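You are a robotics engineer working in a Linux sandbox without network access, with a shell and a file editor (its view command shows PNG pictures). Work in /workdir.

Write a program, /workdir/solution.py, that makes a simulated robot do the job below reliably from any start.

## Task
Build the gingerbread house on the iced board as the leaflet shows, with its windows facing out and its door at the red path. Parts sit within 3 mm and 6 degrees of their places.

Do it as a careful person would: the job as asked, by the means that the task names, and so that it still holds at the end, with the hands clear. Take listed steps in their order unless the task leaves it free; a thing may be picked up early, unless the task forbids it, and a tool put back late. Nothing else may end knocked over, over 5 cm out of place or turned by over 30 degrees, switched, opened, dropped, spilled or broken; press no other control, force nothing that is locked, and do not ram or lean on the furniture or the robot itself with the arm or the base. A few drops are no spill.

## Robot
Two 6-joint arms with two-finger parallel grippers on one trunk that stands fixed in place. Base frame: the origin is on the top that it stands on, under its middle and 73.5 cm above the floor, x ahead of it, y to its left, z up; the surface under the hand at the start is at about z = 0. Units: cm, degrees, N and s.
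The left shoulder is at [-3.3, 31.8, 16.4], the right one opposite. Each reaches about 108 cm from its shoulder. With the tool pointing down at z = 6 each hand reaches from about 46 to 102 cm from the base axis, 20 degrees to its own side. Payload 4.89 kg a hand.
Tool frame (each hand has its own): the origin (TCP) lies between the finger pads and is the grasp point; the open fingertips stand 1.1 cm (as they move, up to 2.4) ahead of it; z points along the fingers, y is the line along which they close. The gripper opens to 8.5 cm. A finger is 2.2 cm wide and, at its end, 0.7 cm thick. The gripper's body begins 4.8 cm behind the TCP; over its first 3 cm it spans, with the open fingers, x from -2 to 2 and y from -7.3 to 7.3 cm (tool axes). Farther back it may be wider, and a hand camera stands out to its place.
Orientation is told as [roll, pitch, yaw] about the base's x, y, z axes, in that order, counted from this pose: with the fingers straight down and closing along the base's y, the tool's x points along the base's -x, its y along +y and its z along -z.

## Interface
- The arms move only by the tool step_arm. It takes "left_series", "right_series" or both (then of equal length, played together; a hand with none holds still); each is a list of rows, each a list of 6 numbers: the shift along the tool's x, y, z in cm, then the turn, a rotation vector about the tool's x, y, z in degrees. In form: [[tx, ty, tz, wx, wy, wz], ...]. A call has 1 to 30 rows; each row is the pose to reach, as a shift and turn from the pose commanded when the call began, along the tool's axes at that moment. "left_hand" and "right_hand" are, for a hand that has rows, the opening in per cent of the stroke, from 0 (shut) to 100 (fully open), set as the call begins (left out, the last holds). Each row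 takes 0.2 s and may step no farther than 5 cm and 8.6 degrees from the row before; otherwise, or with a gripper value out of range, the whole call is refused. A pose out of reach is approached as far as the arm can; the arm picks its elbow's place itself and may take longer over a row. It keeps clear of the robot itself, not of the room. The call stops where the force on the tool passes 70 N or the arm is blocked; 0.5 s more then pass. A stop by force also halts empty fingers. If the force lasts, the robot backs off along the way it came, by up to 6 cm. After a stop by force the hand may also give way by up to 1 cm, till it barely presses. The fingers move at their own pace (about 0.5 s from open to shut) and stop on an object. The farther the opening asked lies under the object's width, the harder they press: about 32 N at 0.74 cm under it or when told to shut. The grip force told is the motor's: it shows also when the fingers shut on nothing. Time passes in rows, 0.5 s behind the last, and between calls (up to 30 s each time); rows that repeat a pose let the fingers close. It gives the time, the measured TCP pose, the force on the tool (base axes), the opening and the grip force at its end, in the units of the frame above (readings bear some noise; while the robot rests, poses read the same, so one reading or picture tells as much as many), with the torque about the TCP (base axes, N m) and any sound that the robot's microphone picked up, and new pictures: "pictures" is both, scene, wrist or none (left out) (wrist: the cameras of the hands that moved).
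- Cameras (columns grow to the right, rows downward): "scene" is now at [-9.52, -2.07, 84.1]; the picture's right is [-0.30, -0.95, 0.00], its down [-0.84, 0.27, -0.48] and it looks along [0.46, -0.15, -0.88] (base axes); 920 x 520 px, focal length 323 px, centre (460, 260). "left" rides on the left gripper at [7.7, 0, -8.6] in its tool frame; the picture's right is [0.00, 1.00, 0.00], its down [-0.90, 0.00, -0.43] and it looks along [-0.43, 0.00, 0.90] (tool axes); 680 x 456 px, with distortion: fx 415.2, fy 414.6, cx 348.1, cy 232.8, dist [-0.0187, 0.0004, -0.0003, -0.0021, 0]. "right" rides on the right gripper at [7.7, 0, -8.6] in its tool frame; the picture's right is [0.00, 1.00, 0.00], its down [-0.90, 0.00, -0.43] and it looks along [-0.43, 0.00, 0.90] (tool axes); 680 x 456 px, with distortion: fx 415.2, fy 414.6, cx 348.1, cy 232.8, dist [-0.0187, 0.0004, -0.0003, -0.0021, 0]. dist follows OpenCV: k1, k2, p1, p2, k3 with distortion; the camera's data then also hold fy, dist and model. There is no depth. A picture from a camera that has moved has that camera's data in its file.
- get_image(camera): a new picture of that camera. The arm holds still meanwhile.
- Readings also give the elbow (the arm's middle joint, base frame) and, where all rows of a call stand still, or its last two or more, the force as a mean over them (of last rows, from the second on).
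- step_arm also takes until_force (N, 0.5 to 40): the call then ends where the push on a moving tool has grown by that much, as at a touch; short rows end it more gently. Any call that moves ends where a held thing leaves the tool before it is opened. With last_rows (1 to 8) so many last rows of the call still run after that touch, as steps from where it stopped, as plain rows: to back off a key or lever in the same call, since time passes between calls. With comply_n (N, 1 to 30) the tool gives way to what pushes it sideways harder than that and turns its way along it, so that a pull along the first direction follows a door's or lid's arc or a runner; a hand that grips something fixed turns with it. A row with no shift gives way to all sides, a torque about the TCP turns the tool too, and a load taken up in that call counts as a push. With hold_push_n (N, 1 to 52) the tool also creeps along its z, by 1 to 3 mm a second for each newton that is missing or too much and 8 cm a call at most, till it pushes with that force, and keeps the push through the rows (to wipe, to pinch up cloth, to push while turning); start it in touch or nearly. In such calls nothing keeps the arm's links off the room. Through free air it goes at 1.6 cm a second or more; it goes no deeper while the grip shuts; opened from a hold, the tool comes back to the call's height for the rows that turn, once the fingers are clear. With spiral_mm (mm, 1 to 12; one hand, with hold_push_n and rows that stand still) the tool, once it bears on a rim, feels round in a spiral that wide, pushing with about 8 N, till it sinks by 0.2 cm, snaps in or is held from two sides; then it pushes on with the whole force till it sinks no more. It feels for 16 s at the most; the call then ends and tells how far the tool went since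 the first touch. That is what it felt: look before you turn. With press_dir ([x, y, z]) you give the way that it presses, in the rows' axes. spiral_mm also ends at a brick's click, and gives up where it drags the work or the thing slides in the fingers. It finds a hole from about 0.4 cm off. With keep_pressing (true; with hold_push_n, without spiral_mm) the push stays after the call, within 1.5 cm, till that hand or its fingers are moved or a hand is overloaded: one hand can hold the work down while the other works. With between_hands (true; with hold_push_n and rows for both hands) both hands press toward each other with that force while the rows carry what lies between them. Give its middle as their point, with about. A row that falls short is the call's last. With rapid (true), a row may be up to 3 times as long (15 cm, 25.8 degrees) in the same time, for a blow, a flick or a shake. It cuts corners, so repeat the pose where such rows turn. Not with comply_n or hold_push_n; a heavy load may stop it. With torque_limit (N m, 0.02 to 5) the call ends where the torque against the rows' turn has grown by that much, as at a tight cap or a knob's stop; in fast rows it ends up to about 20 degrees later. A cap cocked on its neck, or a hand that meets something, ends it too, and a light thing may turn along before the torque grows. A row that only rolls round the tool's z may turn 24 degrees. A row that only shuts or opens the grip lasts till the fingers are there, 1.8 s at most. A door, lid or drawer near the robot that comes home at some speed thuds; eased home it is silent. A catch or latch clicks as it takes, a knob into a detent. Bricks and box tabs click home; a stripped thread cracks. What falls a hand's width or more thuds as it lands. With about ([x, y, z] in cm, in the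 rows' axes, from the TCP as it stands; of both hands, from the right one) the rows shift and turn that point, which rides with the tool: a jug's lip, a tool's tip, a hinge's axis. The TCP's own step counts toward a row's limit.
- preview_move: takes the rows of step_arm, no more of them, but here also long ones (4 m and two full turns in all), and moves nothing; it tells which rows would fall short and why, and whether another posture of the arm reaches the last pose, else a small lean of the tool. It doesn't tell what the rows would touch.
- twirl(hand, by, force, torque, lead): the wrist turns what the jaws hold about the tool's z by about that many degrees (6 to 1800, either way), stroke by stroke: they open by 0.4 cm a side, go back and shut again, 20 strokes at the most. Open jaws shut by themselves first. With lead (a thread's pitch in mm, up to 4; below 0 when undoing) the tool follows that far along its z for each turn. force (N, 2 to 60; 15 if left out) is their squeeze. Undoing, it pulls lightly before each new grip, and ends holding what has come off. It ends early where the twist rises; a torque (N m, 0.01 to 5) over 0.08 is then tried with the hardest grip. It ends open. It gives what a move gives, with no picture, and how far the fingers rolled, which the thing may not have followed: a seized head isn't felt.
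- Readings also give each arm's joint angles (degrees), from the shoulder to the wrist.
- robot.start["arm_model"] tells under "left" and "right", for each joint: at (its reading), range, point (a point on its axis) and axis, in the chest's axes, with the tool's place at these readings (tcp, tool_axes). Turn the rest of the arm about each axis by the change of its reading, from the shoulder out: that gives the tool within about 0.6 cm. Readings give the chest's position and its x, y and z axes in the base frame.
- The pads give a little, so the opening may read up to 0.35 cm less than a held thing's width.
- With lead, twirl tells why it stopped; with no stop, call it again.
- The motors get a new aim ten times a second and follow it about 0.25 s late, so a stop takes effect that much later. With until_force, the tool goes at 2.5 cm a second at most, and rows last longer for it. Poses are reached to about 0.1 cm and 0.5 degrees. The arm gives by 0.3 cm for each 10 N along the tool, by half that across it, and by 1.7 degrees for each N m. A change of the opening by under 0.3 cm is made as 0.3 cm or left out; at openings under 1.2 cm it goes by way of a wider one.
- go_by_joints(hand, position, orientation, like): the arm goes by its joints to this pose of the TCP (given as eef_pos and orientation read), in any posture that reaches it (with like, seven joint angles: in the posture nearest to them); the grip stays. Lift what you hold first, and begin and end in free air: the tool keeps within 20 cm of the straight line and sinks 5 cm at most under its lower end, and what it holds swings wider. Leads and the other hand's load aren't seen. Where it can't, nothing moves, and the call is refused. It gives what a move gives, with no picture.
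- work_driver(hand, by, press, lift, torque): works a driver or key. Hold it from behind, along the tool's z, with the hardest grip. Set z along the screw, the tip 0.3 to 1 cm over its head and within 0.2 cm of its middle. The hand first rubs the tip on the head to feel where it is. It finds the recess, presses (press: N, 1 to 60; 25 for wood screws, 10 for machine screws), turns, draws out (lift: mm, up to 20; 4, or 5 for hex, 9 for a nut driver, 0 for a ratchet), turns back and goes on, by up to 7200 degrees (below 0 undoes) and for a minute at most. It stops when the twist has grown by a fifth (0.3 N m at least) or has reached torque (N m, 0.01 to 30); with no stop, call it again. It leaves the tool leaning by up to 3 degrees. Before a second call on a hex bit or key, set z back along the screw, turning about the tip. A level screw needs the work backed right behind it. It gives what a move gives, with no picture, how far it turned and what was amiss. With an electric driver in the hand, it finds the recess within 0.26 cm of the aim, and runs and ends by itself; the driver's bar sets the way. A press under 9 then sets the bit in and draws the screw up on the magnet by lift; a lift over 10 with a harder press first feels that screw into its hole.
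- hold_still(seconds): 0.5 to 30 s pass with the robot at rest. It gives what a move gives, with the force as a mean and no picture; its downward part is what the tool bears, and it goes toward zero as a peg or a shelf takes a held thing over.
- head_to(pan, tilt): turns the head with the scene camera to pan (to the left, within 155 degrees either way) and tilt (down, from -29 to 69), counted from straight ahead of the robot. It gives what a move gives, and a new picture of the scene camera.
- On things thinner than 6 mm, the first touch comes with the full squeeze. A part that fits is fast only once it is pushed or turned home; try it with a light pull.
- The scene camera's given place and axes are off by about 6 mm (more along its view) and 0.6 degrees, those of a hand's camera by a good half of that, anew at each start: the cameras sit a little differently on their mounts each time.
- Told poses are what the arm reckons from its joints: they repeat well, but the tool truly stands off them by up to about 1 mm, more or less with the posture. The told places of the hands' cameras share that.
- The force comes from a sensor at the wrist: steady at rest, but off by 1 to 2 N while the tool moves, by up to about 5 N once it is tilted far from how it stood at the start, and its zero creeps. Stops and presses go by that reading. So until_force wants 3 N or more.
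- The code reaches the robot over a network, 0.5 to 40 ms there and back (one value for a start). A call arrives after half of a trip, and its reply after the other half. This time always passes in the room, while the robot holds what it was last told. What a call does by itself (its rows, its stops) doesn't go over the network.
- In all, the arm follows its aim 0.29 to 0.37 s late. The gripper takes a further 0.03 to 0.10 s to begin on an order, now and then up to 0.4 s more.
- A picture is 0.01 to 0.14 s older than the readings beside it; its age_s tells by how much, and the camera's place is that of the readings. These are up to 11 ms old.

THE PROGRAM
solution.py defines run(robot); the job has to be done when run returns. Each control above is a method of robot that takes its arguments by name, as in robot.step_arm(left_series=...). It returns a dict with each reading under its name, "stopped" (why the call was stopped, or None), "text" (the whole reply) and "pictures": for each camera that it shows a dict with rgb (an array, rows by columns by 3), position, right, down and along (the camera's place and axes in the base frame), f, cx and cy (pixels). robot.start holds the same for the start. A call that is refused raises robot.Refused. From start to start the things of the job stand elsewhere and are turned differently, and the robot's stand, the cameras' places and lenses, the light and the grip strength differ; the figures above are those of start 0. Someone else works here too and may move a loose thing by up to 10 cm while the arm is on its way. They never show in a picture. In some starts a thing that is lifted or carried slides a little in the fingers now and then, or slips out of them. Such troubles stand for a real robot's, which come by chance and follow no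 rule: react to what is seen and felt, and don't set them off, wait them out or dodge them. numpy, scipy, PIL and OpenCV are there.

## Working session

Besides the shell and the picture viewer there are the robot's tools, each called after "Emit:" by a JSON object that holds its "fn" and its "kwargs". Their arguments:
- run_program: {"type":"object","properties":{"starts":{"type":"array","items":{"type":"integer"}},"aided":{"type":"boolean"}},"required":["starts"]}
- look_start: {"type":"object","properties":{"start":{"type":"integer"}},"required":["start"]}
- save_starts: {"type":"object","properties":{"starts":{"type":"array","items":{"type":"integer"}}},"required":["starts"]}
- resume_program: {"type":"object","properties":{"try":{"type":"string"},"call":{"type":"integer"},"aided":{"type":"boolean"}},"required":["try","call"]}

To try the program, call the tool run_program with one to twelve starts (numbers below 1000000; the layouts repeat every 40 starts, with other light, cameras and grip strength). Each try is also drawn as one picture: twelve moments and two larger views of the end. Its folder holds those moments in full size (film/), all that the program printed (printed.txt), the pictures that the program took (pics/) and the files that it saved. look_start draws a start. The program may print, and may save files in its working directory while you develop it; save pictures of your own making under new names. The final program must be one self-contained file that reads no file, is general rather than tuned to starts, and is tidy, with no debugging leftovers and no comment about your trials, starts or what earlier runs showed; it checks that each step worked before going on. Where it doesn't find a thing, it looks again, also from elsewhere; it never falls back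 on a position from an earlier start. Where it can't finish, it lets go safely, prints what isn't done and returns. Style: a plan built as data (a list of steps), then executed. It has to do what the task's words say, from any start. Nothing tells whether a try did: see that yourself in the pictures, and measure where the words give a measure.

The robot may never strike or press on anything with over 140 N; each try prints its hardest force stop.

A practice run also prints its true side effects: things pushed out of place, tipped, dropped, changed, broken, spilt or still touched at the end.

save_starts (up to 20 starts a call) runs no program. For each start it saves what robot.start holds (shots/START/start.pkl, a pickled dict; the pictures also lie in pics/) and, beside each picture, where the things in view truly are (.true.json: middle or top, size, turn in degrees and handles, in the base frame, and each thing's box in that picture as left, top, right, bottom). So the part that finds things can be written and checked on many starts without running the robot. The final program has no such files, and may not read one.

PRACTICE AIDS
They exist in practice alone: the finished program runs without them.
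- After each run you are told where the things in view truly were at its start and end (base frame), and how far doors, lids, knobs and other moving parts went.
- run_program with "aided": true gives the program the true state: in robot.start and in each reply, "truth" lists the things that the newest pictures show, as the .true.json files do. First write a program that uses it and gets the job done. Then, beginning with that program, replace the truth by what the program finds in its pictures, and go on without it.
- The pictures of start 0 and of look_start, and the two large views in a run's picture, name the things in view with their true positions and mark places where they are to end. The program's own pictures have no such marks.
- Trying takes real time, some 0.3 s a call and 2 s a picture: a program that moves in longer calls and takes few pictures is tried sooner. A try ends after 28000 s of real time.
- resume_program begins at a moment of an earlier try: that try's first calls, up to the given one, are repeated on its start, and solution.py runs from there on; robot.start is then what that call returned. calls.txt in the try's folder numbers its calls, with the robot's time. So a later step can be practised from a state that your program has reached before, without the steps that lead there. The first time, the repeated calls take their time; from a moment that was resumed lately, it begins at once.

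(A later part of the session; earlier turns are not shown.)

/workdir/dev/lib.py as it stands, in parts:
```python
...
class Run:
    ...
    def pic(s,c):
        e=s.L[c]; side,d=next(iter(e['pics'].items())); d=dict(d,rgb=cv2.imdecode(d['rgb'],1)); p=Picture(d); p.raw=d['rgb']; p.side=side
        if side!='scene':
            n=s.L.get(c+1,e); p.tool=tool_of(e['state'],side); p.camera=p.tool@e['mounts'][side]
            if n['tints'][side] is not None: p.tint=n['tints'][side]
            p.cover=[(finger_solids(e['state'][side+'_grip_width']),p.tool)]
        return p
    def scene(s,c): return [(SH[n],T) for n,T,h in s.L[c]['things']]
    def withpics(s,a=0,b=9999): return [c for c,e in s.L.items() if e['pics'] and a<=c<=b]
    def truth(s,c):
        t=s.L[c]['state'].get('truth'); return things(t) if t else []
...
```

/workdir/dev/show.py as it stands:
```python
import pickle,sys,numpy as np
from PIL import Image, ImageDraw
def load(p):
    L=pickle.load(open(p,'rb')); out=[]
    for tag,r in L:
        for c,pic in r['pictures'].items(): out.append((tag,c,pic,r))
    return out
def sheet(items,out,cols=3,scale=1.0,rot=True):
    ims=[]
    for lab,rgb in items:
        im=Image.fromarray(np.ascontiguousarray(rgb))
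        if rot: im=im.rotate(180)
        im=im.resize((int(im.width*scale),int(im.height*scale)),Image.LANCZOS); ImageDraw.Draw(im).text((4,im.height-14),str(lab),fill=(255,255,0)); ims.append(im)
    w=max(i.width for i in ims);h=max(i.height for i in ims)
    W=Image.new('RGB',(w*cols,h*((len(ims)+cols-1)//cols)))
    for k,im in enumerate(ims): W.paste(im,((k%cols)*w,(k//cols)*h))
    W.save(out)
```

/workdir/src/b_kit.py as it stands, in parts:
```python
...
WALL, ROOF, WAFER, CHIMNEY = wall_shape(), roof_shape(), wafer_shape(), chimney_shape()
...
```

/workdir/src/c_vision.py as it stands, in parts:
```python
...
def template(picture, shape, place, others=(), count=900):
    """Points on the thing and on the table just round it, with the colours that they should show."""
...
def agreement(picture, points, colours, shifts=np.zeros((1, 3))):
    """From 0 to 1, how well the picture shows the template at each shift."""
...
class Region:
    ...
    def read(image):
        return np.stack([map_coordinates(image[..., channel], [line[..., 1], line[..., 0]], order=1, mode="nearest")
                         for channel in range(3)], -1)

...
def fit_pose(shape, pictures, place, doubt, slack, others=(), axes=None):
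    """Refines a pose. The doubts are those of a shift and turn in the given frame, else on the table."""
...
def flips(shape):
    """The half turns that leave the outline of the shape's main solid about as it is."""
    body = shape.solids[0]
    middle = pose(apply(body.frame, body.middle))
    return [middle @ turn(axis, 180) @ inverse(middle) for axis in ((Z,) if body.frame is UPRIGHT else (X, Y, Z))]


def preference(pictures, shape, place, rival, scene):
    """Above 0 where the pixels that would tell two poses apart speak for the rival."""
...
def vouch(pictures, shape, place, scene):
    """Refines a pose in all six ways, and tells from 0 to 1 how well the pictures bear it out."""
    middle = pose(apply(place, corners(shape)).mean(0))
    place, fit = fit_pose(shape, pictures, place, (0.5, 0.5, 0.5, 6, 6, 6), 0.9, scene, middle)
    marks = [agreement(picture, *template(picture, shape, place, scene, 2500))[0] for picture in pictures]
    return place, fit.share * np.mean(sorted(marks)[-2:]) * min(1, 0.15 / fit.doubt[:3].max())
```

Emit:
{"fn": "run_program", "kwargs": {"starts": [231,239,207,271,279,247,248,249,245,269,264,252], "aided": true}}

```text
start 231: the program ran to its end; ended at 926 s after 327 calls; force stops 0; side effects: none; picture: runs/053_start231/film.png
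truly, at the start (base frame, cm): iced stone board middle [36.1, -50.3, 1.1], turned -90.0 degrees; gingerbread wall middle [23.5, -28.5, 3.4], turned -90.0 degrees; gingerbread wall middle [29.5, -28.5, 3.4], turned -90.0 degrees; door gable middle [35.5, -28.5, 5.9], turned -90.0 degrees; window gable middle [41.5, -28.5, 6.6], turned -90.0 degrees; gingerbread roof middle [17.2, -63.2, 1.1], turned 44.0 degrees; gingerbread roof middle [32.8, -77.5, 1.1], turned -178.0 degrees; pink ridge wafer middle [16.0, -43.8, 0.8], turned 180.0 degrees; red chimney middle [13.6, -82.0, 1.5], turned 143.0 degrees; biscuit tree middle [43.5, -75.5, 3.7], turned -90.0 degrees; biscuit tree middle [43.5, -68.7, 3.7], turned -90.0 degrees; orange lollipop middle [6.2, -67.4, 1.2], turned -19.0 degrees; pink round brush middle [38.0, -4.0, 6.9], turned -90.0 degrees; black round brush middle [38.0, -9.0, 6.9], turned -90.0 degrees; paint set leaflet middle [57.9, 15.0, 13.3], turned -90.0 degrees; red paint pot middle [28.0, -3.5, 1.2], turned -90.0 degrees
truly, at the end (base frame, cm): iced stone board middle [36.1, -50.3, 1.1], turned -90.0 degrees; gingerbread wall middle [36.0, -46.7, 4.4], turned -179.0 degrees; gingerbread wall middle [36.1, -53.9, 4.4], turned 0.0 degrees; door gable middle [32.0, -50.3, 6.9], turned -90.0 degrees; window gable middle [40.0, -50.2, 7.6], turned 90.0 degrees; gingerbread roof middle [36.0, -54.4, 8.9], turned -89.0 degrees; gingerbread roof middle [36.1, -46.1, 8.9], turned 91.0 degrees; pink ridge wafer middle [36.0, -50.2, 11.7], turned -89.0 degrees; red chimney middle [40.0, -50.1, 13.9], turned 0.0 degrees; biscuit tree middle [39.2, -59.2, 4.7], turned -90.0 degrees; biscuit tree middle [31.5, -41.3, 4.7], turned -90.0 degrees; orange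 lollipop middle [30.3, -58.9, 4.1], turned 171.0 degrees; paint set leaflet middle [57.9, 15.0, 13.3], turned -90.0 degrees
VERDICT OK
calls 327 clock 926.0 cpu 79

start 239: the program ran to its end; ended at 776 s after 274 calls; force stops 0; side effects: none; picture: runs/053_start239/film.png
truly, at the start (base frame, cm): iced stone board middle [40.6, -34.6, 1.1], turned -91.0 degrees; gingerbread wall middle [28.5, -13.5, 3.4], turned -90.0 degrees; gingerbread wall middle [34.5, -13.5, 3.4], turned -90.0 degrees; door gable middle [40.5, -13.5, 5.9], turned -90.0 degrees; window gable middle [46.5, -13.5, 6.6], turned -90.0 degrees; gingerbread roof middle [27.9, -55.7, 1.1], turned -10.0 degrees; pink ridge wafer middle [15.9, -28.1, 0.8], turned 133.0 degrees; red chimney middle [29.3, -65.8, 1.5], turned 21.0 degrees; biscuit tree middle [48.5, -60.5, 3.7], turned -90.0 degrees; biscuit tree middle [48.5, -53.7, 3.7], turned -90.0 degrees; orange lollipop middle [39.8, -54.6, 1.2], turned 10.0 degrees; black round brush middle [43.0, 6.0, 6.9], turned -90.0 degrees; pink round brush middle [43.0, 11.0, 6.9], turned -90.0 degrees; red paint pot middle [33.0, 11.5, 1.2], turned -90.0 degrees; blue paint pot middle [25.5, 11.5, 1.2], turned -90.0 degrees; yellow paint pot middle [25.0, 19.5, 1.2], turned -90.0 degrees
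truly, at the end (base frame, cm): iced stone board middle [40.6, -34.6, 1.1], turned -91.0 degrees; gingerbread wall middle [40.7, -31.0, 4.4], turned 179.0 degrees; gingerbread wall middle [40.5, -38.2, 4.4], turned -1.0 degrees; door gable middle [36.6, -34.5, 6.9], turned -91.0 degrees; window gable middle [44.6, -34.6, 7.6], turned 89.0 degrees; gingerbread roof middle [40.4, -38.7, 8.9], turned -91.0 degrees; gingerbread roof middle [40.6, -30.4, 8.9], turned 89.0 degrees; pink ridge wafer middle [40.6, -34.6, 11.7], turned 89.0 degrees; red chimney middle [44.6, -34.7, 13.9], turned -91.0 degrees; biscuit tree middle [43.3, -43.7, 4.7], turned -91.0 degrees; biscuit tree middle [36.3, -25.5, 4.7], turned -91.0 degrees; orange lollipop middle [34.6, -43.0, 4.1], turned -173.0 degrees; paint set leaflet middle [62.9, 30.0, 13.3], turned -90.0 degrees; pink round brush middle [43.0, 11.0, 6.9], turned -90.0 degrees; paint stand middle [38.2, 30.0, 1.5], turned -90.0 degrees; black round brush middle [43.0, 6.0, 6.9], turned -90.0 degrees
VERDICT OK
calls 274 clock 776.0 cpu 61

start 207: the program ran to its end; ended at 1328 s after 431 calls; force stops 0; side effects: none; picture: runs/053_start207/film.png
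truly, at the start (base frame, cm): iced stone board middle [36.3, -39.5, 1.1], turned -88.0 degrees; gingerbread wall middle [23.5, -18.5, 3.4], turned -90.0 degrees; gingerbread wall middle [29.5, -18.5, 3.4], turned -90.0 degrees; door gable middle [35.5, -18.5, 5.9], turned -90.0 degrees; window gable middle [41.5, -18.5, 6.6], turned -90.0 degrees; gingerbread roof middle [11.9, -64.9, 1.1], turned -108.0 degrees; gingerbread roof middle [32.9, -71.0, 1.1], turned 160.0 degrees; pink ridge wafer middle [19.8, -40.5, 0.8], turned -5.0 degrees; red chimney middle [17.1, -22.0, 1.5], turned 16.0 degrees; biscuit tree middle [43.5, -65.5, 3.7], turned -90.0 degrees; biscuit tree middle [43.5, -58.7, 3.7], turned -90.0 degrees; black round brush middle [38.0, 1.0, 6.9], turned -90.0 degrees; pink round brush middle [38.0, 6.0, 6.9], turned -90.0 degrees; red paint pot middle [28.0, 6.5, 1.2], turned -90.0 degrees; blue paint pot middle [20.5, 6.5, 1.2], turned -90.0 degrees; yellow paint pot middle [20.0, 14.5, 1.2], turned -90.0 degrees
truly, at the end (base frame, cm): iced stone board middle [36.3, -39.5, 1.1], turned -88.0 degrees; gingerbread wall middle [36.1, -35.8, 4.4], turned -178.0 degrees; gingerbread wall middle [36.3, -43.0, 4.4], turned 2.0 degrees; door gable middle [32.2, -39.5, 6.9], turned -88.0 degrees; window gable middle [40.2, -39.2, 7.6], turned 92.0 degrees; gingerbread roof middle [36.4, -43.5, 8.9], turned -88.0 degrees; gingerbread roof middle [36.1, -35.2, 8.9], turned 92.0 degrees; pink ridge wafer middle [36.1, -39.3, 11.7], turned 92.0 degrees; red chimney middle [40.2, -39.2, 13.9], turned -88.0 degrees; biscuit tree middle [39.6, -48.3, 4.7], turned -88.0 degrees; biscuit tree middle [31.5, -30.7, 4.7], turned -88.0 degrees; orange lollipop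 middle [30.8, -48.1, 4.1], turned -170.0 degrees; paint set leaflet middle [57.9, 25.0, 13.3], turned -90.0 degrees; paint stand middle [33.2, 25.0, 1.5], turned -90.0 degrees; pink round brush middle [38.0, 6.0, 6.9], turned -90.0 degrees
window gable: the window gable does not go in.
VERDICT OK
calls 431 clock 1328.5 cpu 136

start 271: the program ran to its end; ended at 1341 s after 448 calls; force stops 0; side effects: none; picture: runs/053_start271/film.png
truly, at the start (base frame, cm): iced stone board middle [36.1, -50.3, 1.1], turned -90.0 degrees; gingerbread wall middle [23.5, -28.5, 3.4], turned -90.0 degrees; gingerbread wall middle [29.5, -28.5, 3.4], turned -90.0 degrees; door gable middle [35.5, -28.5, 5.9], turned -90.0 degrees; window gable middle [41.5, -28.5, 6.6], turned -90.0 degrees; gingerbread roof middle [17.2, -63.2, 1.1], turned 44.0 degrees; gingerbread roof middle [32.8, -77.5, 1.1], turned -178.0 degrees; pink ridge wafer middle [16.0, -43.8, 0.8], turned 180.0 degrees; red chimney middle [13.6, -82.0, 1.5], turned 143.0 degrees; biscuit tree middle [43.5, -75.5, 3.7], turned -90.0 degrees; orange lollipop middle [6.2, -67.4, 1.2], turned -19.0 degrees; pink round brush middle [38.0, -4.0, 6.9], turned -90.0 degrees; black round brush middle [38.0, -9.0, 6.9], turned -90.0 degrees; red paint pot middle [28.0, -3.5, 1.2], turned -90.0 degrees; paint set leaflet middle [57.9, 15.0, 13.3], turned -90.0 degrees; blue paint pot middle [20.5, -3.5, 1.2], turned -90.0 degrees
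truly, at the end (base frame, cm): iced stone board middle [36.1, -50.3, 1.1], turned -90.0 degrees; gingerbread wall middle [36.0, -46.7, 4.4], turned -180.0 degrees; gingerbread wall middle [36.0, -53.9, 4.4], turned 0.0 degrees; door gable middle [32.0, -50.3, 6.9], turned -90.0 degrees; window gable middle [40.0, -50.3, 7.6], turned 90.0 degrees; gingerbread roof middle [36.0, -54.4, 8.9], turned -90.0 degrees; gingerbread roof middle [36.1, -46.2, 8.9], turned 90.0 degrees; pink ridge wafer middle [36.0, -50.3, 11.7], turned -90.0 degrees; red chimney middle [40.0, -50.3, 13.9], turned 0.0 degrees; biscuit tree middle [39.2, -59.2, 4.7], turned -90.0 degrees; biscuit tree middle [31.5, -41.3, 4.7], turned -90.0 degrees; orange lollipop middle [30.3, -58.8, 4.1], turned 167.0 degrees; paint set leaflet middle [57.9, 15.0, 13.3], turned -90.0 degrees
VERDICT OK
calls 448 clock 1340.7 cpu 133

start 279: the program ran to its end; ended at 932 s after 329 calls; force stops 0; side effects: none; picture: runs/053_start279/film.png
truly, at the start (base frame, cm): iced stone board middle [40.6, -34.6, 1.1], turned -91.0 degrees; gingerbread wall middle [28.5, -13.5, 3.4], turned -90.0 degrees; gingerbread wall middle [34.5, -13.5, 3.4], turned -90.0 degrees; door gable middle [40.5, -13.5, 5.9], turned -90.0 degrees; window gable middle [46.5, -13.5, 6.6], turned -90.0 degrees; gingerbread roof middle [27.9, -55.7, 1.1], turned -10.0 degrees; pink ridge wafer middle [15.9, -28.0, 0.8], turned 133.0 degrees; red chimney middle [29.3, -65.8, 1.5], turned 21.0 degrees; biscuit tree middle [48.5, -60.5, 3.7], turned -90.0 degrees; biscuit tree middle [48.5, -53.7, 3.7], turned -90.0 degrees; orange lollipop middle [39.8, -54.6, 1.2], turned 10.0 degrees; black round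 brush middle [43.0, 6.0, 6.9], turned -90.0 degrees; pink round brush middle [43.0, 11.0, 6.9], turned -90.0 degrees; red paint pot middle [33.0, 11.5, 1.2], turned -90.0 degrees; blue paint pot middle [25.5, 11.5, 1.2], turned -90.0 degrees; yellow paint pot middle [25.0, 19.5, 1.2], turned -90.0 degrees
truly, at the end (base frame, cm): iced stone board middle [40.6, -34.6, 1.1], turned -91.0 degrees; gingerbread wall middle [40.6, -31.0, 4.4], turned 179.0 degrees; gingerbread wall middle [40.5, -38.2, 4.4], turned -1.0 degrees; door gable middle [36.5, -34.5, 6.9], turned -91.0 degrees; window gable middle [44.6, -34.6, 7.6], turned 89.0 degrees; gingerbread roof middle [40.4, -38.7, 8.9], turned -91.0 degrees; gingerbread roof middle [40.7, -30.4, 8.9], turned 89.0 degrees; pink ridge wafer middle [40.6, -34.5, 11.7], turned 89.0 degrees; red chimney middle [44.6, -34.6, 13.9], turned -91.0 degrees; biscuit tree middle [43.3, -43.7, 4.7], turned -91.0 degrees; biscuit tree middle [36.3, -25.5, 4.7], turned -91.0 degrees; orange lollipop middle [34.6, -43.0, 4.1], turned -174.0 degrees; paint set leaflet middle [62.9, 30.0, 13.3], turned -90.0 degrees; pink round brush middle [43.0, 11.0, 6.9], turned -90.0 degrees; paint stand middle [38.2, 30.0, 1.5], turned -90.0 degrees; black round brush middle [43.0, 6.0, 6.9], turned -90.0 degrees
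VERDICT OK
calls 329 clock 932.4 cpu 82

start 247: the program ran to its end; ended at 1080 s after 342 calls; force stops 0; side effects: none; picture: runs/053_start247/film.png
truly, at the start (base frame, cm): iced stone board middle [36.3, -39.4, 1.1], turned -88.0 degrees; gingerbread wall middle [23.5, -18.5, 3.4], turned -90.0 degrees; gingerbread wall middle [29.5, -18.5, 3.4], turned -90.0 degrees; door gable middle [35.5, -18.5, 5.9], turned -90.0 degrees; window gable middle [41.5, -18.5, 6.6], turned -90.0 degrees; gingerbread roof middle [11.9, -64.9, 1.1], turned -108.0 degrees; gingerbread roof middle [32.9, -71.0, 1.1], turned 160.0 degrees; pink ridge wafer middle [19.8, -40.5, 0.8], turned -5.0 degrees; red chimney middle [17.1, -22.0, 1.5], turned 16.0 degrees; biscuit tree middle [43.5, -65.5, 3.7], turned -90.0 degrees; biscuit tree middle [43.5, -58.7, 3.7], turned -90.0 degrees; black round brush middle [38.0, 1.0, 6.9], turned -90.0 degrees; pink round brush middle [38.0, 6.0, 6.9], turned -90.0 degrees; red paint pot middle [28.0, 6.5, 1.2], turned -90.0 degrees; blue paint pot middle [20.5, 6.5, 1.2], turned -90.0 degrees; yellow paint pot middle [20.0, 14.5, 1.2], turned -90.0 degrees
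truly, at the end (base frame, cm): iced stone board middle [36.3, -39.4, 1.1], turned -88.0 degrees; gingerbread wall middle [36.2, -35.9, 4.4], turned -178.0 degrees; gingerbread wall middle [36.4, -43.1, 4.4], turned 2.0 degrees; door gable middle [32.3, -39.7, 6.9], turned -88.0 degrees; window gable middle [40.3, -39.4, 7.6], turned 92.0 degrees; gingerbread roof middle [36.5, -43.6, 8.9], turned -88.0 degrees; gingerbread roof middle [36.1, -35.4, 8.9], turned 92.0 degrees; pink ridge wafer middle [36.2, -39.5, 11.7], turned 92.0 degrees; red chimney middle [40.3, -39.4, 13.9], turned -88.0 degrees; biscuit tree middle [39.6, -48.4, 4.7], turned -88.0 degrees; biscuit tree middle [31.5, -30.6, 4.7], turned -88.0 degrees; orange lollipop middle [30.8, -48.2, 4.1], turned -173.0 degrees; paint set leaflet middle [57.9, 25.0, 13.3], turned -90.0 degrees; paint stand middle [33.2, 25.0, 1.5], turned -90.0 degrees; pink round brush middle [38.0, 6.0, 6.9], turned -90.0 degrees
VERDICT OK
calls 342 clock 1080.0 cpu 142

start 248: the program ran to its end; ended at 1161 s after 368 calls; force stops 0; side effects: none; picture: runs/053_start248/film.png
truly, at the start (base frame, cm): iced stone board middle [38.8, -37.0, 1.1], turned -92.0 degrees; gingerbread wall middle [28.5, -13.5, 3.4], turned -90.0 degrees; gingerbread wall middle [34.5, -13.5, 3.4], turned -90.0 degrees; door gable middle [40.5, -13.5, 5.9], turned -90.0 degrees; window gable middle [46.5, -13.5, 6.6], turned -90.0 degrees; gingerbread roof middle [36.4, -58.7, 1.1], turned 175.0 degrees; pink ridge wafer middle [22.9, -33.8, 0.8], turned 159.0 degrees; red chimney middle [36.4, -69.1, 1.5], turned -18.0 degrees; biscuit tree middle [48.5, -60.5, 3.7], turned -90.0 degrees; biscuit tree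 middle [48.5, -53.7, 3.7], turned -90.0 degrees; black round brush middle [43.0, 6.0, 6.9], turned -90.0 degrees; pink round brush middle [43.0, 11.0, 6.9], turned -90.0 degrees; gingerbread leaflet middle [60.6, -28.3, 13.3], turned -88.0 degrees; paint set leaflet middle [62.9, 30.0, 13.3], turned -90.0 degrees; red paint pot middle [33.0, 11.5, 1.2], turned -90.0 degrees
truly, at the end (base frame, cm): iced stone board middle [38.8, -37.0, 1.1], turned -92.0 degrees; gingerbread wall middle [39.0, -33.4, 4.4], turned 178.0 degrees; gingerbread wall middle [38.7, -40.6, 4.4], turned -2.0 degrees; door gable middle [34.9, -36.9, 6.9], turned -92.0 degrees; window gable middle [42.9, -37.2, 7.6], turned 88.0 degrees; gingerbread roof middle [38.7, -41.2, 8.9], turned -92.0 degrees; gingerbread roof middle [39.1, -32.9, 8.9], turned 88.0 degrees; pink ridge wafer middle [38.9, -37.0, 11.7], turned 88.0 degrees; red chimney middle [42.8, -37.2, 13.9], turned 178.0 degrees; biscuit tree middle [41.6, -46.0, 4.7], turned -93.0 degrees; biscuit tree middle [34.7, -27.8, 4.7], turned -92.0 degrees; orange lollipop middle [32.8, -45.3, 4.1], turned -160.0 degrees; paint set leaflet middle [62.9, 30.0, 13.3], turned -90.0 degrees; pink round brush middle [43.0, 11.0, 6.9], turned -90.0 degrees; paint stand middle [38.2, 30.0, 1.5], turned -90.0 degrees; black round brush middle [43.0, 6.0, 6.9], turned -90.0 degrees
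VERDICT OK
calls 368 clock 1161.2 cpu 135

start 249: the program ran to its end; ended at 1304 s after 428 calls; force stops 0; side effects: none; picture: runs/053_start249/film.png
truly, at the start (base frame, cm): iced stone board middle [42.1, -56.9, 1.1], turned -89.0 degrees; gingerbread wall middle [28.5, -33.5, 3.4], turned -90.0 degrees; gingerbread wall middle [34.5, -33.5, 3.4], turned -90.0 degrees; door gable middle [40.5, -33.5, 5.9], turned -90.0 degrees; window gable middle [46.5, -33.5, 6.6], turned -90.0 degrees; gingerbread roof middle [19.6, -83.0, 1.1], turned -138.0 degrees; gingerbread roof middle [17.1, -67.1, 1.1], turned 118.0 degrees; red chimney middle [30.1, -86.5, 1.5], turned -107.0 degrees; biscuit tree middle [48.5, -80.5, 3.7], turned -90.0 degrees; biscuit tree middle [48.5, -73.7, 3.7], turned -90.0 degrees; orange lollipop middle [44.5, -81.2, 1.1], turned 20.0 degrees; pink round brush middle [43.0, -9.0, 6.9], turned -90.0 degrees; black round brush middle [43.0, -14.0, 6.9], turned -90.0 degrees; paint set leaflet middle [62.9, 10.0, 13.3], turned -90.0 degrees; red paint pot middle [33.0, -8.5, 1.2], turned -90.0 degrees; paint stand middle [38.2, 10.0, 1.5], turned -90.0 degrees
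truly, at the end (base frame, cm): iced stone board middle [42.1, -56.9, 1.1], turned -89.0 degrees; gingerbread wall middle [42.1, -53.3, 4.4], turned -179.0 degrees; gingerbread wall middle [42.2, -60.5, 4.4], turned 1.0 degrees; door gable middle [38.1, -57.0, 6.9], turned -89.0 degrees; window gable middle [46.1, -56.8, 7.6], turned 91.0 degrees; gingerbread roof middle [42.1, -52.8, 8.9], turned 91.0 degrees; gingerbread roof middle [42.2, -61.0, 8.9], turned -89.0 degrees; pink ridge wafer middle [42.2, -56.9, 11.7], turned -89.0 degrees; red chimney middle [46.2, -56.8, 13.9], turned 91.0 degrees; biscuit tree middle [45.3, -66.0, 4.7], turned -89.0 degrees; biscuit tree middle [37.6, -47.9, 4.7], turned -89.0 degrees; orange lollipop middle [36.4, -65.5, 4.1], turned -172.0 degrees; water pot middle [31.5, 36.0, 3.3], turned -90.0 degrees; paint set leaflet middle [62.9, 10.0, 13.3], turned -90.0 degrees
chimney: the chimney slipped out of the fingers.
VERDICT OK
calls 428 clock 1303.6 cpu 104

start 245: the program ran to its end; ended at 2133 s after 576 calls; force stops 0; side effects: house roof1 broken; picture: runs/053_start245/film.png
truly, at the start (base frame, cm): iced stone board middle [35.4, -10.3, 1.1], turned -96.0 degrees; gingerbread wall middle [23.5, 11.5, 3.4], turned -90.0 degrees; gingerbread wall middle [29.5, 11.5, 3.4], turned -90.0 degrees; door gable middle [35.5, 11.5, 5.9], turned -90.0 degrees; window gable middle [41.5, 11.5, 6.6], turned -90.0 degrees; gingerbread roof middle [27.6, -35.1, 1.1], turned 80.0 degrees; gingerbread roof middle [11.4, -28.2, 1.1], turned -177.0 degrees; pink ridge wafer middle [10.9, -16.1, 0.8], turned -121.0 degrees; red chimney middle [38.5, -31.9, 1.5], turned 31.0 degrees; biscuit tree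 middle [43.5, -35.5, 3.7], turned -90.0 degrees; biscuit tree middle [43.5, -28.7, 3.7], turned -90.0 degrees; orange lollipop middle [55.0, -37.1, 1.2], turned -118.0 degrees; gingerbread leaflet middle [58.0, -11.9, 13.3], turned -91.0 degrees
truly, at the end (base frame, cm): iced stone board middle [35.4, -10.3, 1.1], turned -96.0 degrees; gingerbread wall middle [34.9, -13.9, 4.4], turned -6.0 degrees; door gable middle [31.4, -9.9, 6.9], turned -96.0 degrees; window gable middle [39.3, -10.8, 7.6], turned 83.0 degrees; gingerbread roof middle [35.8, -6.3, 8.9], turned 84.0 degrees; gingerbread roof middle [9.0, -28.5, 1.1], turned -163.0 degrees; pink ridge wafer middle [10.9, -16.1, 0.8], turned -121.0 degrees; red chimney middle [38.5, -31.9, 1.5], turned 31.0 degrees; biscuit tree middle [43.5, -35.5, 3.7], turned -90.0 degrees; biscuit tree middle [43.5, -28.7, 3.7], turned -90.0 degrees; orange lollipop middle [55.0, -37.1, 1.2], turned -118.0 degrees; black round brush middle [38.0, 31.0, 6.9], turned -90.0 degrees; pink round brush middle [38.0, 36.0, 6.9], turned -90.0 degrees
right roof: the fingers found no hold on the roof.
right roof: the fingers found no hold on the roof.
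right roof: the fingers found no hold on the roof.
right roof: the fingers found no hold on the roof.
right roof: the fingers found no hold on the roof.
right roof: the fingers found no hold on the roof.
right roof: did not find the roof.
right roof: the fingers found no hold on the roof.
right roof: the fingers found no hold on the roof.
right roof: the fingers found no hold on the roof.
right roof: the fingers found no hold on the roof.
right roof: the fingers found no hold on the roof.
Not done: right roof, ridge wafer, chimney, left tree, right tree, lollipop.
VERDICT ['right roof off 8.09 tilt 0 yaw 180', 'ridge wafer off 27.44 tilt 0 yaw 25', 'chimney off 24.57 tilt 0 yaw 37', 'left tree off 30.17 tilt 0 yaw 6', 'right tree off 11.02 tilt 0 yaw 6', 'lollipop off 32.55 tilt 95 yaw 0']
calls 576 clock 2133.3 cpu 428

start 269: the program ran to its end; ended at 970 s after 342 calls; force stops 0; side effects: none; picture: runs/053_start269/film.png
truly, at the start (base frame, cm): iced stone board middle [40.0, -36.0, 1.1], turned -90.0 degrees; gingerbread wall middle [28.5, -13.5, 3.4], turned -90.0 degrees; gingerbread wall middle [34.5, -13.5, 3.4], turned -90.0 degrees; door gable middle [40.5, -13.5, 5.9], turned -90.0 degrees; window gable middle [46.5, -13.5, 6.6], turned -90.0 degrees; gingerbread roof middle [30.3, -62.0, 1.1], turned 160.0 degrees; red chimney middle [19.6, -30.1, 1.5], turned -173.0 degrees; biscuit tree middle [48.5, -60.5, 3.7], turned -90.0 degrees; biscuit tree middle [48.5, -53.7, 3.7], turned -90.0 degrees; orange lollipop middle [44.3, -65.7, 1.2], turned 31.0 degrees; black round brush middle [43.0, 6.0, 6.9], turned -90.0 degrees; pink round brush middle [43.0, 11.0, 6.9], turned -90.0 degrees; red paint pot middle [33.0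, 11.5, 1.2], turned -90.0 degrees; blue paint pot middle [25.5, 11.5, 1.2], turned -90.0 degrees; gingerbread leaflet middle [62.8, -34.9, 13.3], turned -89.0 degrees; yellow paint pot middle [25.0, 19.5, 1.2], turned -90.0 degrees
truly, at the end (base frame, cm): iced stone board middle [40.0, -36.0, 1.1], turned -90.0 degrees; gingerbread wall middle [40.0, -32.3, 4.4], turned -180.0 degrees; gingerbread wall middle [40.0, -39.5, 4.4], turned 0.0 degrees; door gable middle [36.0, -35.9, 6.9], turned -90.0 degrees; window gable middle [44.0, -35.9, 7.6], turned 90.0 degrees; gingerbread roof middle [39.9, -40.1, 8.9], turned -90.0 degrees; gingerbread roof middle [39.9, -31.8, 8.9], turned 90.0 degrees; pink ridge wafer middle [39.9, -35.9, 11.7], turned 90.0 degrees; red chimney middle [44.0, -36.0, 13.9], turned 90.0 degrees; biscuit tree middle [43.1, -45.0, 4.7], turned -90.0 degrees; biscuit tree middle [35.5, -27.0, 4.7], turned -90.0 degrees; orange lollipop middle [34.2, -44.5, 4.1], turned -173.0 degrees; paint set leaflet middle [62.9, 30.0, 13.3], turned -90.0 degrees; pink round brush middle [43.0, 11.0, 6.9], turned -90.0 degrees; paint stand middle [38.2, 30.0, 1.5], turned -90.0 degrees; black round brush middle [43.0, 6.0, 6.9], turned -90.0 degrees
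right roof: the roof has turned too far in the fingers.
VERDICT OK
calls 342 clock 970.5 cpu 70

start 264: the program ran to its end; ended at 874 s after 301 calls; force stops 0; side effects: none; picture: runs/053_start264/film.png
truly, at the start (base frame, cm): iced stone board middle [40.8, -36.3, 1.1], turned -89.0 degrees; gingerbread wall middle [28.5, -13.5, 3.4], turned -90.0 degrees; gingerbread wall middle [34.5, -13.5, 3.4], turned -90.0 degrees; door gable middle [40.5, -13.5, 5.9], turned -90.0 degrees; window gable middle [46.5, -13.5, 6.6], turned -90.0 degrees; gingerbread roof middle [37.7, -58.9, 1.1], turned 138.0 degrees; pink ridge wafer middle [20.4, -26.9, 0.8], turned 46.0 degrees; red chimney middle [39.0, -69.7, 1.5], turned -69.0 degrees; biscuit tree middle [48.5, -60.5, 3.7], turned -90.0 degrees; biscuit tree middle [48.5, -53.7, 3.7], turned -90.0 degrees; black round brush middle [43.0, 6.0, 6.9], turned -90.0 degrees; pink round brush middle [43.0, 11.0, 6.9], turned -90.0 degrees; gingerbread leaflet middle [62.0, -22.3, 13.3], turned -91.0 degrees; red paint pot middle [33.0, 11.5, 1.2], turned -90.0 degrees; blue paint pot middle [25.5, 11.5, 1.2], turned -90.0 degrees; yellow paint pot middle [25.0, 19.5, 1.2], turned -90.0 degrees
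truly, at the end (base frame, cm): iced stone board middle [40.8, -36.3, 1.1], turned -89.0 degrees; gingerbread wall middle [40.7, -32.8, 4.4], turned -179.0 degrees; gingerbread wall middle [40.8, -40.0, 4.4], turned 1.0 degrees; door gable middle [36.7, -36.4, 6.9], turned -89.0 degrees; window gable middle [44.8, -36.3, 7.6], turned 91.0 degrees; gingerbread roof middle [40.8, -40.5, 8.9], turned -89.0 degrees; gingerbread roof middle [40.8, -32.2, 8.9], turned 91.0 degrees; pink ridge wafer middle [40.7, -36.4, 11.7], turned 90.0 degrees; red chimney middle [44.8, -36.3, 13.9], turned -179.0 degrees; biscuit tree middle [43.9, -45.2, 4.7], turned -89.0 degrees; biscuit tree middle [36.2, -27.4, 4.7], turned -89.0 degrees; orange lollipop middle [35.1, -44.9, 4.1], turned 170.0 degrees; paint set leaflet middle [62.9, 30.0, 13.3], turned -90.0 degrees; pink round brush middle [43.0, 11.0, 6.9], turned -90.0 degrees; paint stand middle [38.2, 30.0, 1.5], turned -90.0 degrees; black round brush middle [43.0, 6.0, 6.9], turned -90.0 degrees
VERDICT OK
calls 301 clock 873.5 cpu 69

start 252: the program ran to its end; ended at 900 s after 308 calls; force stops 0; side effects: none; picture: runs/053_start252/film.png
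truly, at the start (base frame, cm): iced stone board middle [40.6, -16.2, 1.1], turned -86.0 degrees; gingerbread wall middle [28.5, 6.5, 3.4], turned -90.0 degrees; gingerbread wall middle [34.5, 6.5, 3.4], turned -90.0 degrees; door gable middle [40.5, 6.5, 5.9], turned -90.0 degrees; window gable middle [46.5, 6.5, 6.6], turned -90.0 degrees; gingerbread roof middle [17.8, -19.2, 1.1], turned -173.0 degrees; gingerbread roof middle [36.3, -39.6, 1.1], turned -177.0 degrees; pink ridge wafer middle [10.1, 1.3, 0.8], turned -172.0 degrees; red chimney middle [24.9, -29.3, 1.5], turned -104.0 degrees; biscuit tree middle [48.5, -40.5, 3.7], turned -90.0 degrees; biscuit tree middle [48.5, -33.7, 3.7], turned -90.0 degrees; orange lollipop middle [43.6, -38.1, 1.1], turned 128.0 degrees; gingerbread leaflet middle [62.9, -16.0, 13.3], turned -90.0 degrees; black round brush middle [43.0, 26.0, 6.9], turned -90.0 degrees; pink round brush middle [43.0, 31.0, 6.9], turned -90.0 degrees
truly, at the end (base frame, cm): iced stone board middle [40.6, -16.2, 1.1], turned -86.0 degrees; gingerbread wall middle [40.4, -12.6, 4.4], turned -176.0 degrees; gingerbread wall middle [40.9, -19.8, 4.4], turned 4.0 degrees; door gable middle [36.7, -16.5, 6.9], turned -85.0 degrees; window gable middle [44.6, -15.8, 7.6], turned 94.0 degrees; gingerbread roof middle [40.3, -12.0, 8.9], turned 95.0 degrees; gingerbread roof middle [41.0, -20.3, 8.9], turned -85.0 degrees; pink ridge wafer middle [40.6, -16.2, 11.7], turned -86.0 degrees; red chimney middle [44.6, -15.8, 13.9], turned -176.0 degrees; biscuit tree middle [44.4, -25.0, 4.7], turned -86.0 degrees; biscuit tree middle [35.5, -7.5, 4.7], turned -86.0 degrees; orange lollipop middle [35.4, -25.3, 4.1], turned 91.0 degrees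; pink round brush middle [43.0, 31.0, 6.9], turned -90.0 degrees; black round brush middle [43.0, 26.0, 6.9], turned -90.0 degrees; red paint pot middle [33.0, 31.5, 1.2], turned -90.0 degrees
VERDICT OK
calls 308 clock 900.5 cpu 72
```

```bash
cd /workdir; grep -n "right roof" runs/053_start245/trace.txt | head -3; n=$(grep -n "do right roof" runs/053_start245/trace.txt | head -1 | cut -d: -f1); sed -n "$n,+75p" runs/053_start245/trace.txt | cut -c1-230
```

```text
445:[209 588s] do right roof
447:  [209 588s] choose right roof -> (Move(2.47 left roof <11.35,-28.31,-0.03 h-177.6 t0.0> grasp1.64<-0.31,-0.35,3.40 h-90.0 t15.0> to roof<35.01,-13.59,8.15 h-96.1 t40.1>)) 
473:[226 628s] do right roof
[209 588s] do right roof
  [209 588s] clear_hands 
  [209 588s] choose right roof -> (Move(2.47 left roof <11.35,-28.31,-0.03 h-177.6 t0.0> grasp1.64<-0.31,-0.35,3.40 h-90.0 t15.0> to roof<35.01,-13.59,8.15 h-96.1 t40.1>)) 
  [209 588s] take left roof grasp1.64<-0.31,-0.35,3.40 h-90.0 t15.0>
    [212 600s]   . left w 3.65 f 0.0 F [-0.5, -0.3, -0.6] z 16.61  
    [213 606s] sight  roof
      [213 606s] measure () roof -> (<11.48,-28.24,-0.02 h-177.6 t0.0> 0.95) 
    [213 606s] sight  -> True 
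    [214 609s]   . left w 3.65 f 0.1 F [0.0, 0.8, 0.0] z 6.86  
    [214 609s] sight  roof
      [214 609s] measure () roof -> (<11.49,-28.23,-0.02 h-177.6 t0.0> 0.91) 
    [214 609s] sight  -> True 
    [215 612s]   . left w 3.65 f 0.1 F [-0.2, 0.6, 0.5] z 3.38  
    [215 612s] sight  roof
      [215 612s] measure () roof -> (<11.47,-28.24,0.01 h-177.5 t0.0> 0.88) 
    [215 612s] sight  -> True 
    [216 613s]   . left w 3.65 f 0.0 F [0.0, 0.3, 0.0] z 3.46  
    [217 614s]   . left w 2.04 f 0.1 F [0.0, 0.3, 0.1] z 3.46  
    [218 616s]   . left w 1.44 f 0.2 F [0.1, 0.2, 0.0] z 3.46 stopped in row 2 (left hand): the held thing left the tool; the comman 
    [219 618s]   . left w 2.04 f 0.0 F [0.2, 0.3, -0.2] z 3.46  
    [220 619s]   . left w 1.37 f 0.6 F [0.2, 0.3, 0.0] z 3.45 stopped in row 2 (left hand): the held thing left the tool; the comman 
    [221 620s]   . left w 2.09 f 0.0 F [0.2, 0.2, -0.1] z 3.45  
    [222 622s]   . left w 1.32 f 2.8 F [0.2, 0.4, -0.1] z 3.45 stopped in row 2 (left hand): the held thing left the tool; the comman 
    [223 623s]   . left w 1.99 f 0.1 F [0.2, 0.3, -0.2] z 3.45  
    [224 625s]   . left w 1.27 f 2.7 F [0.2, 0.4, -0.7] z 3.45 stopped in row 2 (left hand): the held thing left the tool; the comman 
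    [224 625s] let_go left 
      [225 626s]   . left w 3.05 f 0.2 F [0.3, 0.2, -0.4] z 3.44  
  [226 628s] SETBACK in take the fingers found no hold on the roof
[226 628s] do right roof
  [226 628s] clear_hands 
  [226 628s] retrieve roof
    [227 630s]   . left w 8.52 f 0.0 F [-0.2, 0.1, -0.6] z 10.7  
    [232 646s] measure () wafer -> (<10.84,-16.07,-0.05 h59.1 t0.0> 0.88) 
    [232 646s] seek  -> (<10.82,-28.23,0.61 h-177.3 t0.2> 0.31) cpu6.2
    [232 646s] NOTED roof <10.82,-28.23,0.61 h-177.3 t0.2> askew True depth 0.0 (array([0.67, 0.02, 1.59]), -177.0, 0)
  [232 646s] inspect 
    [238 674s] measure () board -> (<35.38,-10.32,-0.03 h-96.5 t0.2> 0.86) 
    [238 674s] measure () board -> (<35.37,-10.32,-0.04 h-96.5 t0.2> 0.87) 
    [238 674s] measure () board -> (<35.36,-10.31,-0.00 h-96.5 t0.2> 0.92) 
    [238 674s] measure () board -> (<35.39,-10.23,0.01 h-96.4 t0.2> 0.94) 
    [238 674s] measure () board -> (<35.36,-10.25,-0.09 h-96.4 t0.2> 0.94) 
      [238 674s] measure (   ) roof -> (<35.77,-7.01,8.06 h83.6 t40.1> 0.88) 
      [238 674s] measure () roof -> (<35.76,-7.00,8.07 h83.6 t40.0> 0.56) 
      [238 674s] measure () roof -> (<35.77,-7.00,8.06 h83.6 t40.1> 0.83) 
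      [238 674s] measure () roof -> (<35.77,-7.01,8.06 h83.6 t40.1> 1.00) 
      [238 674s] measure () roof -> (<35.77,-7.01,8.06 h83.5 t40.1> 0.93) 
    [238 674s] sits (   ) roof -> True 
  [238 674s] choose right roof -> (Move(2.60 left roof <10.82,-28.23,0.61 h-177.3 t0.2> grasp6.8<0.00,2.40,-1.37 h90.0 t0.0> to roof<37.70,-35.30,26.40 h165.0 t54.7>) Move(0.00 right roof <10.82,-28.23,0.61 h-177.3 t0.2> grasp1.64
  [238 674s] take left roof grasp6.8<0.00,2.40,-1.37 h90.0 t0.0>
    [240 703s] sight  roof
      [240 703s] measure (    ) roof -> (<10.88,-28.22,0.64 h-177.5 t0.5> 0.51) 
      [240 703s] measure () roof -> (<10.89,-28.22,0.63 h-177.4 t0.3> 0.55) 
    [240 703s] sight  -> True 
    [241 706s]   . left w 8.52 f 0.1 F [-0.2, 0.2, 0.3] z 5.57  
    [241 706s] sight  roof
      [241 706s] measure (    ) roof -> (<10.88,-28.22,0.64 h-177.4 t0.3> 0.54) 
      [241 706s] measure () roof -> (<10.89,-28.23,0.61 h-177.5 t0.2> 0.54) 
    [241 706s] sight  -> True 
    [242 710s]   . left w 8.52 f 0.1 F [-0.4, 0.3, -0.2] z 2.04  
    [242 710s] sight  roof
      [242 710s] measure (    ) roof -> (<10.89,-28.22,0.66 h-177.4 t0.5> 0.53) 
      [242 710s] measure () roof -> (<10.89,-28.23,0.68 h-177.3 t0.5> 0.52) 
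    [242 710s] sight  -> True 
    [243 711s]   . left w 8.52 f 0.1 F [-0.4, 0.0, 0.1] z 2.03  
    [244 712s]   . left w 7.25 f 0.1 F [-0.4, 0.0, 0.1] z 2.03  
    [245 714s]   . left w 6.53 f 0.0 F [-0.5, -0.1, 0.3] z 2.03  
    [246 714s]   . left w 7.25 f 0.1 F [-0.4, -0.2, 0.1] z 2.03  
    [247 716s]   . left w 6.43 f 0.2 F [-0.4, -0.1, 0.2] z 2.03  
    [248 717s]   . left w 7.25 f 0.1 F [-0.6, -0.2, 0.0] z 2.03  
    [249 718s]   . left w 6.31 f 0.0 F [-0.4, -0.1, 0.2] z 2.03  
    [249 718s] let_go left 
      [250 719s]   . left w 8.23 f 0.1 F [-0.3, 0.0, 0.0] z 2.03  
  [251 722s] SETBACK in take the fingers found no hold on the roof
[251 722s] do right roof
  [251 722s] clear_hands 
  [251 722s] retrieve roof
```

View /workdir/runs/053_start245/film.png

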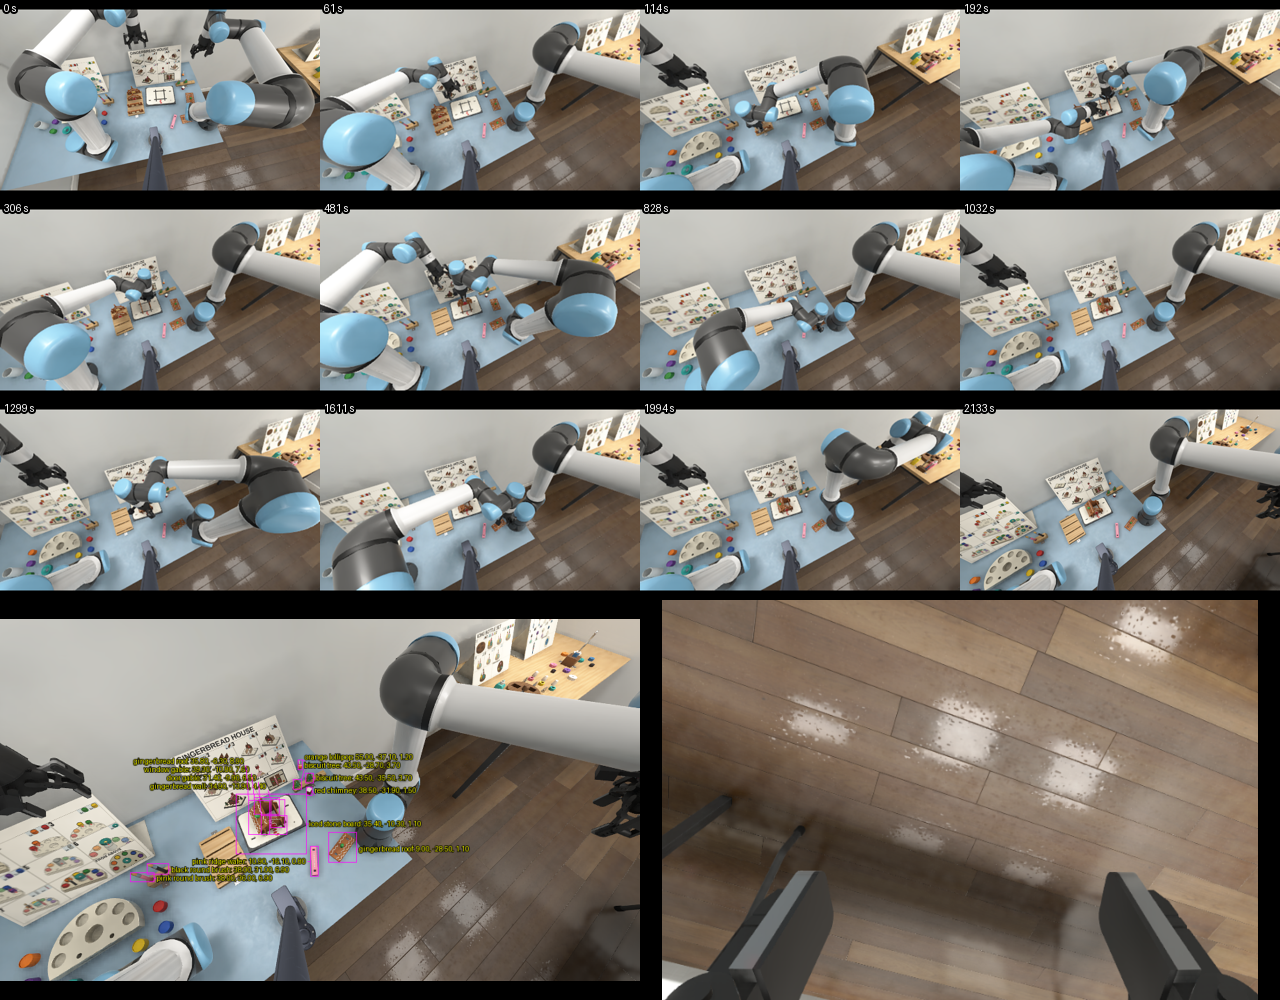

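```bash
cd /workdir && cat > /tmp/r.py <<'EOF'
exec(open('/workdir/dev/lib.py').read())
R=Run('053_start245')
for c in range(216,226):
    e=R.L[c]; print(c,e['args'],e['state']['clock'],e['state']['stopped'])
    print([ (t['centre'],t['yaw'],t['tilt']) for t in R.truth(c) if 'roof' in t['name']])
print(R.L[218]['state']['text'][:900])
cs=R.withpics(210,232); print(cs)
sc=R.scene(226); k=[j for j,(s,T) in enumerate(sc) if s is ROOF and T[0,3]<20][0]; T=sc[k][1]
others=[(s.solids,t) for j,(s,t) in enumerate(sc) if j!=k]
pics=[R.pic(c) for c in cs[-4:]]
place,mark=vouch(pics,ROOF,T,others); print(place[:3,3],mark)
for p in pics: print(p.side,p.camera[:3,3],agreement(p,*template(p,ROOF,place,others,2500)),fit_pose(ROOF,[p],place,[.1]*3+[1]*3,.3,others)[1].share)
for f in flips(ROOF):
    t,m=vouch(pics,ROOF,place@f,others); print(t[:3,3],t[2,2],m,preference(pics,ROOF,place,t,others))
ims=[cv2.resize(np.clip(R.pic(c).raw,0,255).astype('u1'),(680,456)) for c in [215,226]+cs[-4:]]
Image.fromarray(np.vstack([np.hstack(ims[i:i+2]) for i in (0,2,4)])).save('/tmp/r.png')
EOF
python /tmp/r.py
```

```text
216 {'until_force': 4, 'pictures': 'none'} 613.2 None
[([35.8, -6.3, 8.9], 84.0, 40), ([11.4, -28.2, 1.1], -177.0, 0)]
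217 {'left_hand': 24.056603773584904, 'pictures': 'none'} 614.5 None
[([35.8, -6.3, 8.9], 84.0, 40), ([11.4, -28.2, 1.1], -177.0, 0)]
218 {'left_hand': 16.745283018867923, 'pictures': 'none'} 616.3 stopped in row 2 (left hand): the held thing left the tool; the commanded pose is now the measured one
[([35.8, -6.3, 8.9], 84.0, 40), ([11.5, -28.2, 1.1], -177.0, 0)]
219 {'left_hand': 24.056603773584904, 'pictures': 'none'} 617.5 None
[([35.8, -6.3, 8.9], 84.0, 40), ([11.5, -28.2, 1.1], -177.0, 0)]
220 {'left_hand': 15.566037735849052, 'pictures': 'none'} 619.0 stopped in row 2 (left hand): the held thing left the tool; the commanded pose is now the measured one
[([35.8, -6.3, 8.9], 84.0, 40), ([11.5, -28.2, 1.1], -177.0, 0)]
221 {'left_hand': 24.056603773584904, 'pictures': 'none'} 620.3 None
[([35.8, -6.3, 8.9], 84.0, 40), ([11.5, -28.2, 1.1], -177.0, 0)]
222 {'left_hand': 14.622641509433958, 'pictures': 'none'} 621.9 stopped in row 2 (left hand): the held thing left the tool; the commanded pose is now the measured one
[([35.8, -6.3, 8.9], 84.0, 40), ([11.5, -28.2, 1.1], -177.0, 0)]
223 {'left_hand': 24.056603773584904, 'pictures': 'none'} 623.1 None
[([35.8, -6.3, 8.9], 84.0, 40), ([11.5, -28.2, 1.1], -177.0, 0)]
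224 {'left_hand': 13.679245283018865, 'pictures': 'none'} 625.0 stopped in row 2 (left hand): the held thing left the tool; the commanded pose is now the measured one
[([35.8, -6.3, 8.9], 84.0, 40), ([11.5, -28.2, 1.1], -177.0, 0)]
225 {'left_hand': 35.84905660377358, 'pictures': 'none'} 626.2 None
[([35.8, -6.3, 8.9], 84.0, 40), ([11.5, -28.2, 1.1], -177.0, 0)]
clock: 616.3
left_eef_pos: [11.76, -27.87, 3.46]
left_orientation: [-0.1, -15.4, -87.3]
left_contact_force: [0.1, 0.2, 0.0]
left_mean force: [0.01, 0.26, 0.03]
left_moment: [-0.01, 0.03, -0.04]
left_grip_width: 1.44
left_finger_force: 0.2
left_joint angles: [72.9, 34.8, 0.0, 98.9, 148.7, 86.2, -13.9]
left_elbow: [12.5, 18.6, 51.3]
right_eef_pos: [-28.06, -68.64, 41.07]
right_orientation: [-0.1, -0.2, -160.2]
right_contact_force: [-0.7, -1.4, -0.3]
right_mean force: [-0.63, -1.44, -0.08]
right_moment: [0.2, -0.11, -0.01]
right_grip_width: 8.52
right_finger_force: 0.1
right_joint angles: [-160.0, -10.2, 0.0, 89.9, 80.0, 90.1, 0.2]
right_elbow: [13.3, -40.1, 58.18]
left joints allow a turn about the tool's z of: [160.0, -190.0]
chest position: [-0.01, -0.01, 16.4]
chest axes: [[1.0, 0.0, 0.0], [0.0, 1.0, 0.0], [0.0, 0.0, 1.0]]
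head pan, tilt: [-25.0, 58.0]
stopped in row 2 (left hand): the 
[213, 214, 215, 226, 228, 229, 231, 232]
[ 10.825 -28.226   0.012] 0.3067605381795413
left [ 21.176 -11.461  23.937] [0.539] 0.5081967213114754
left [ -5.089 -18.739  24.01 ] [0.56] 0.5433070866141733
left [ 36.14  -28.046  18.203] [0.569] 0.6831683168316832
left [ 21.9   -28.093  29.257] [0.511] 0.4696969696969697
[ 10.824 -28.228   0.608] -0.9999920744599516 0.31435966458986875 239.36246404945643
[ 10.825 -28.23    0.605] -0.9999885659622257 0.31135416603277494 238.9603352327413
[ 10.826 -28.227   0.009] 0.9999922585967163 0.26730855507726764 -1344.8830132673147
```

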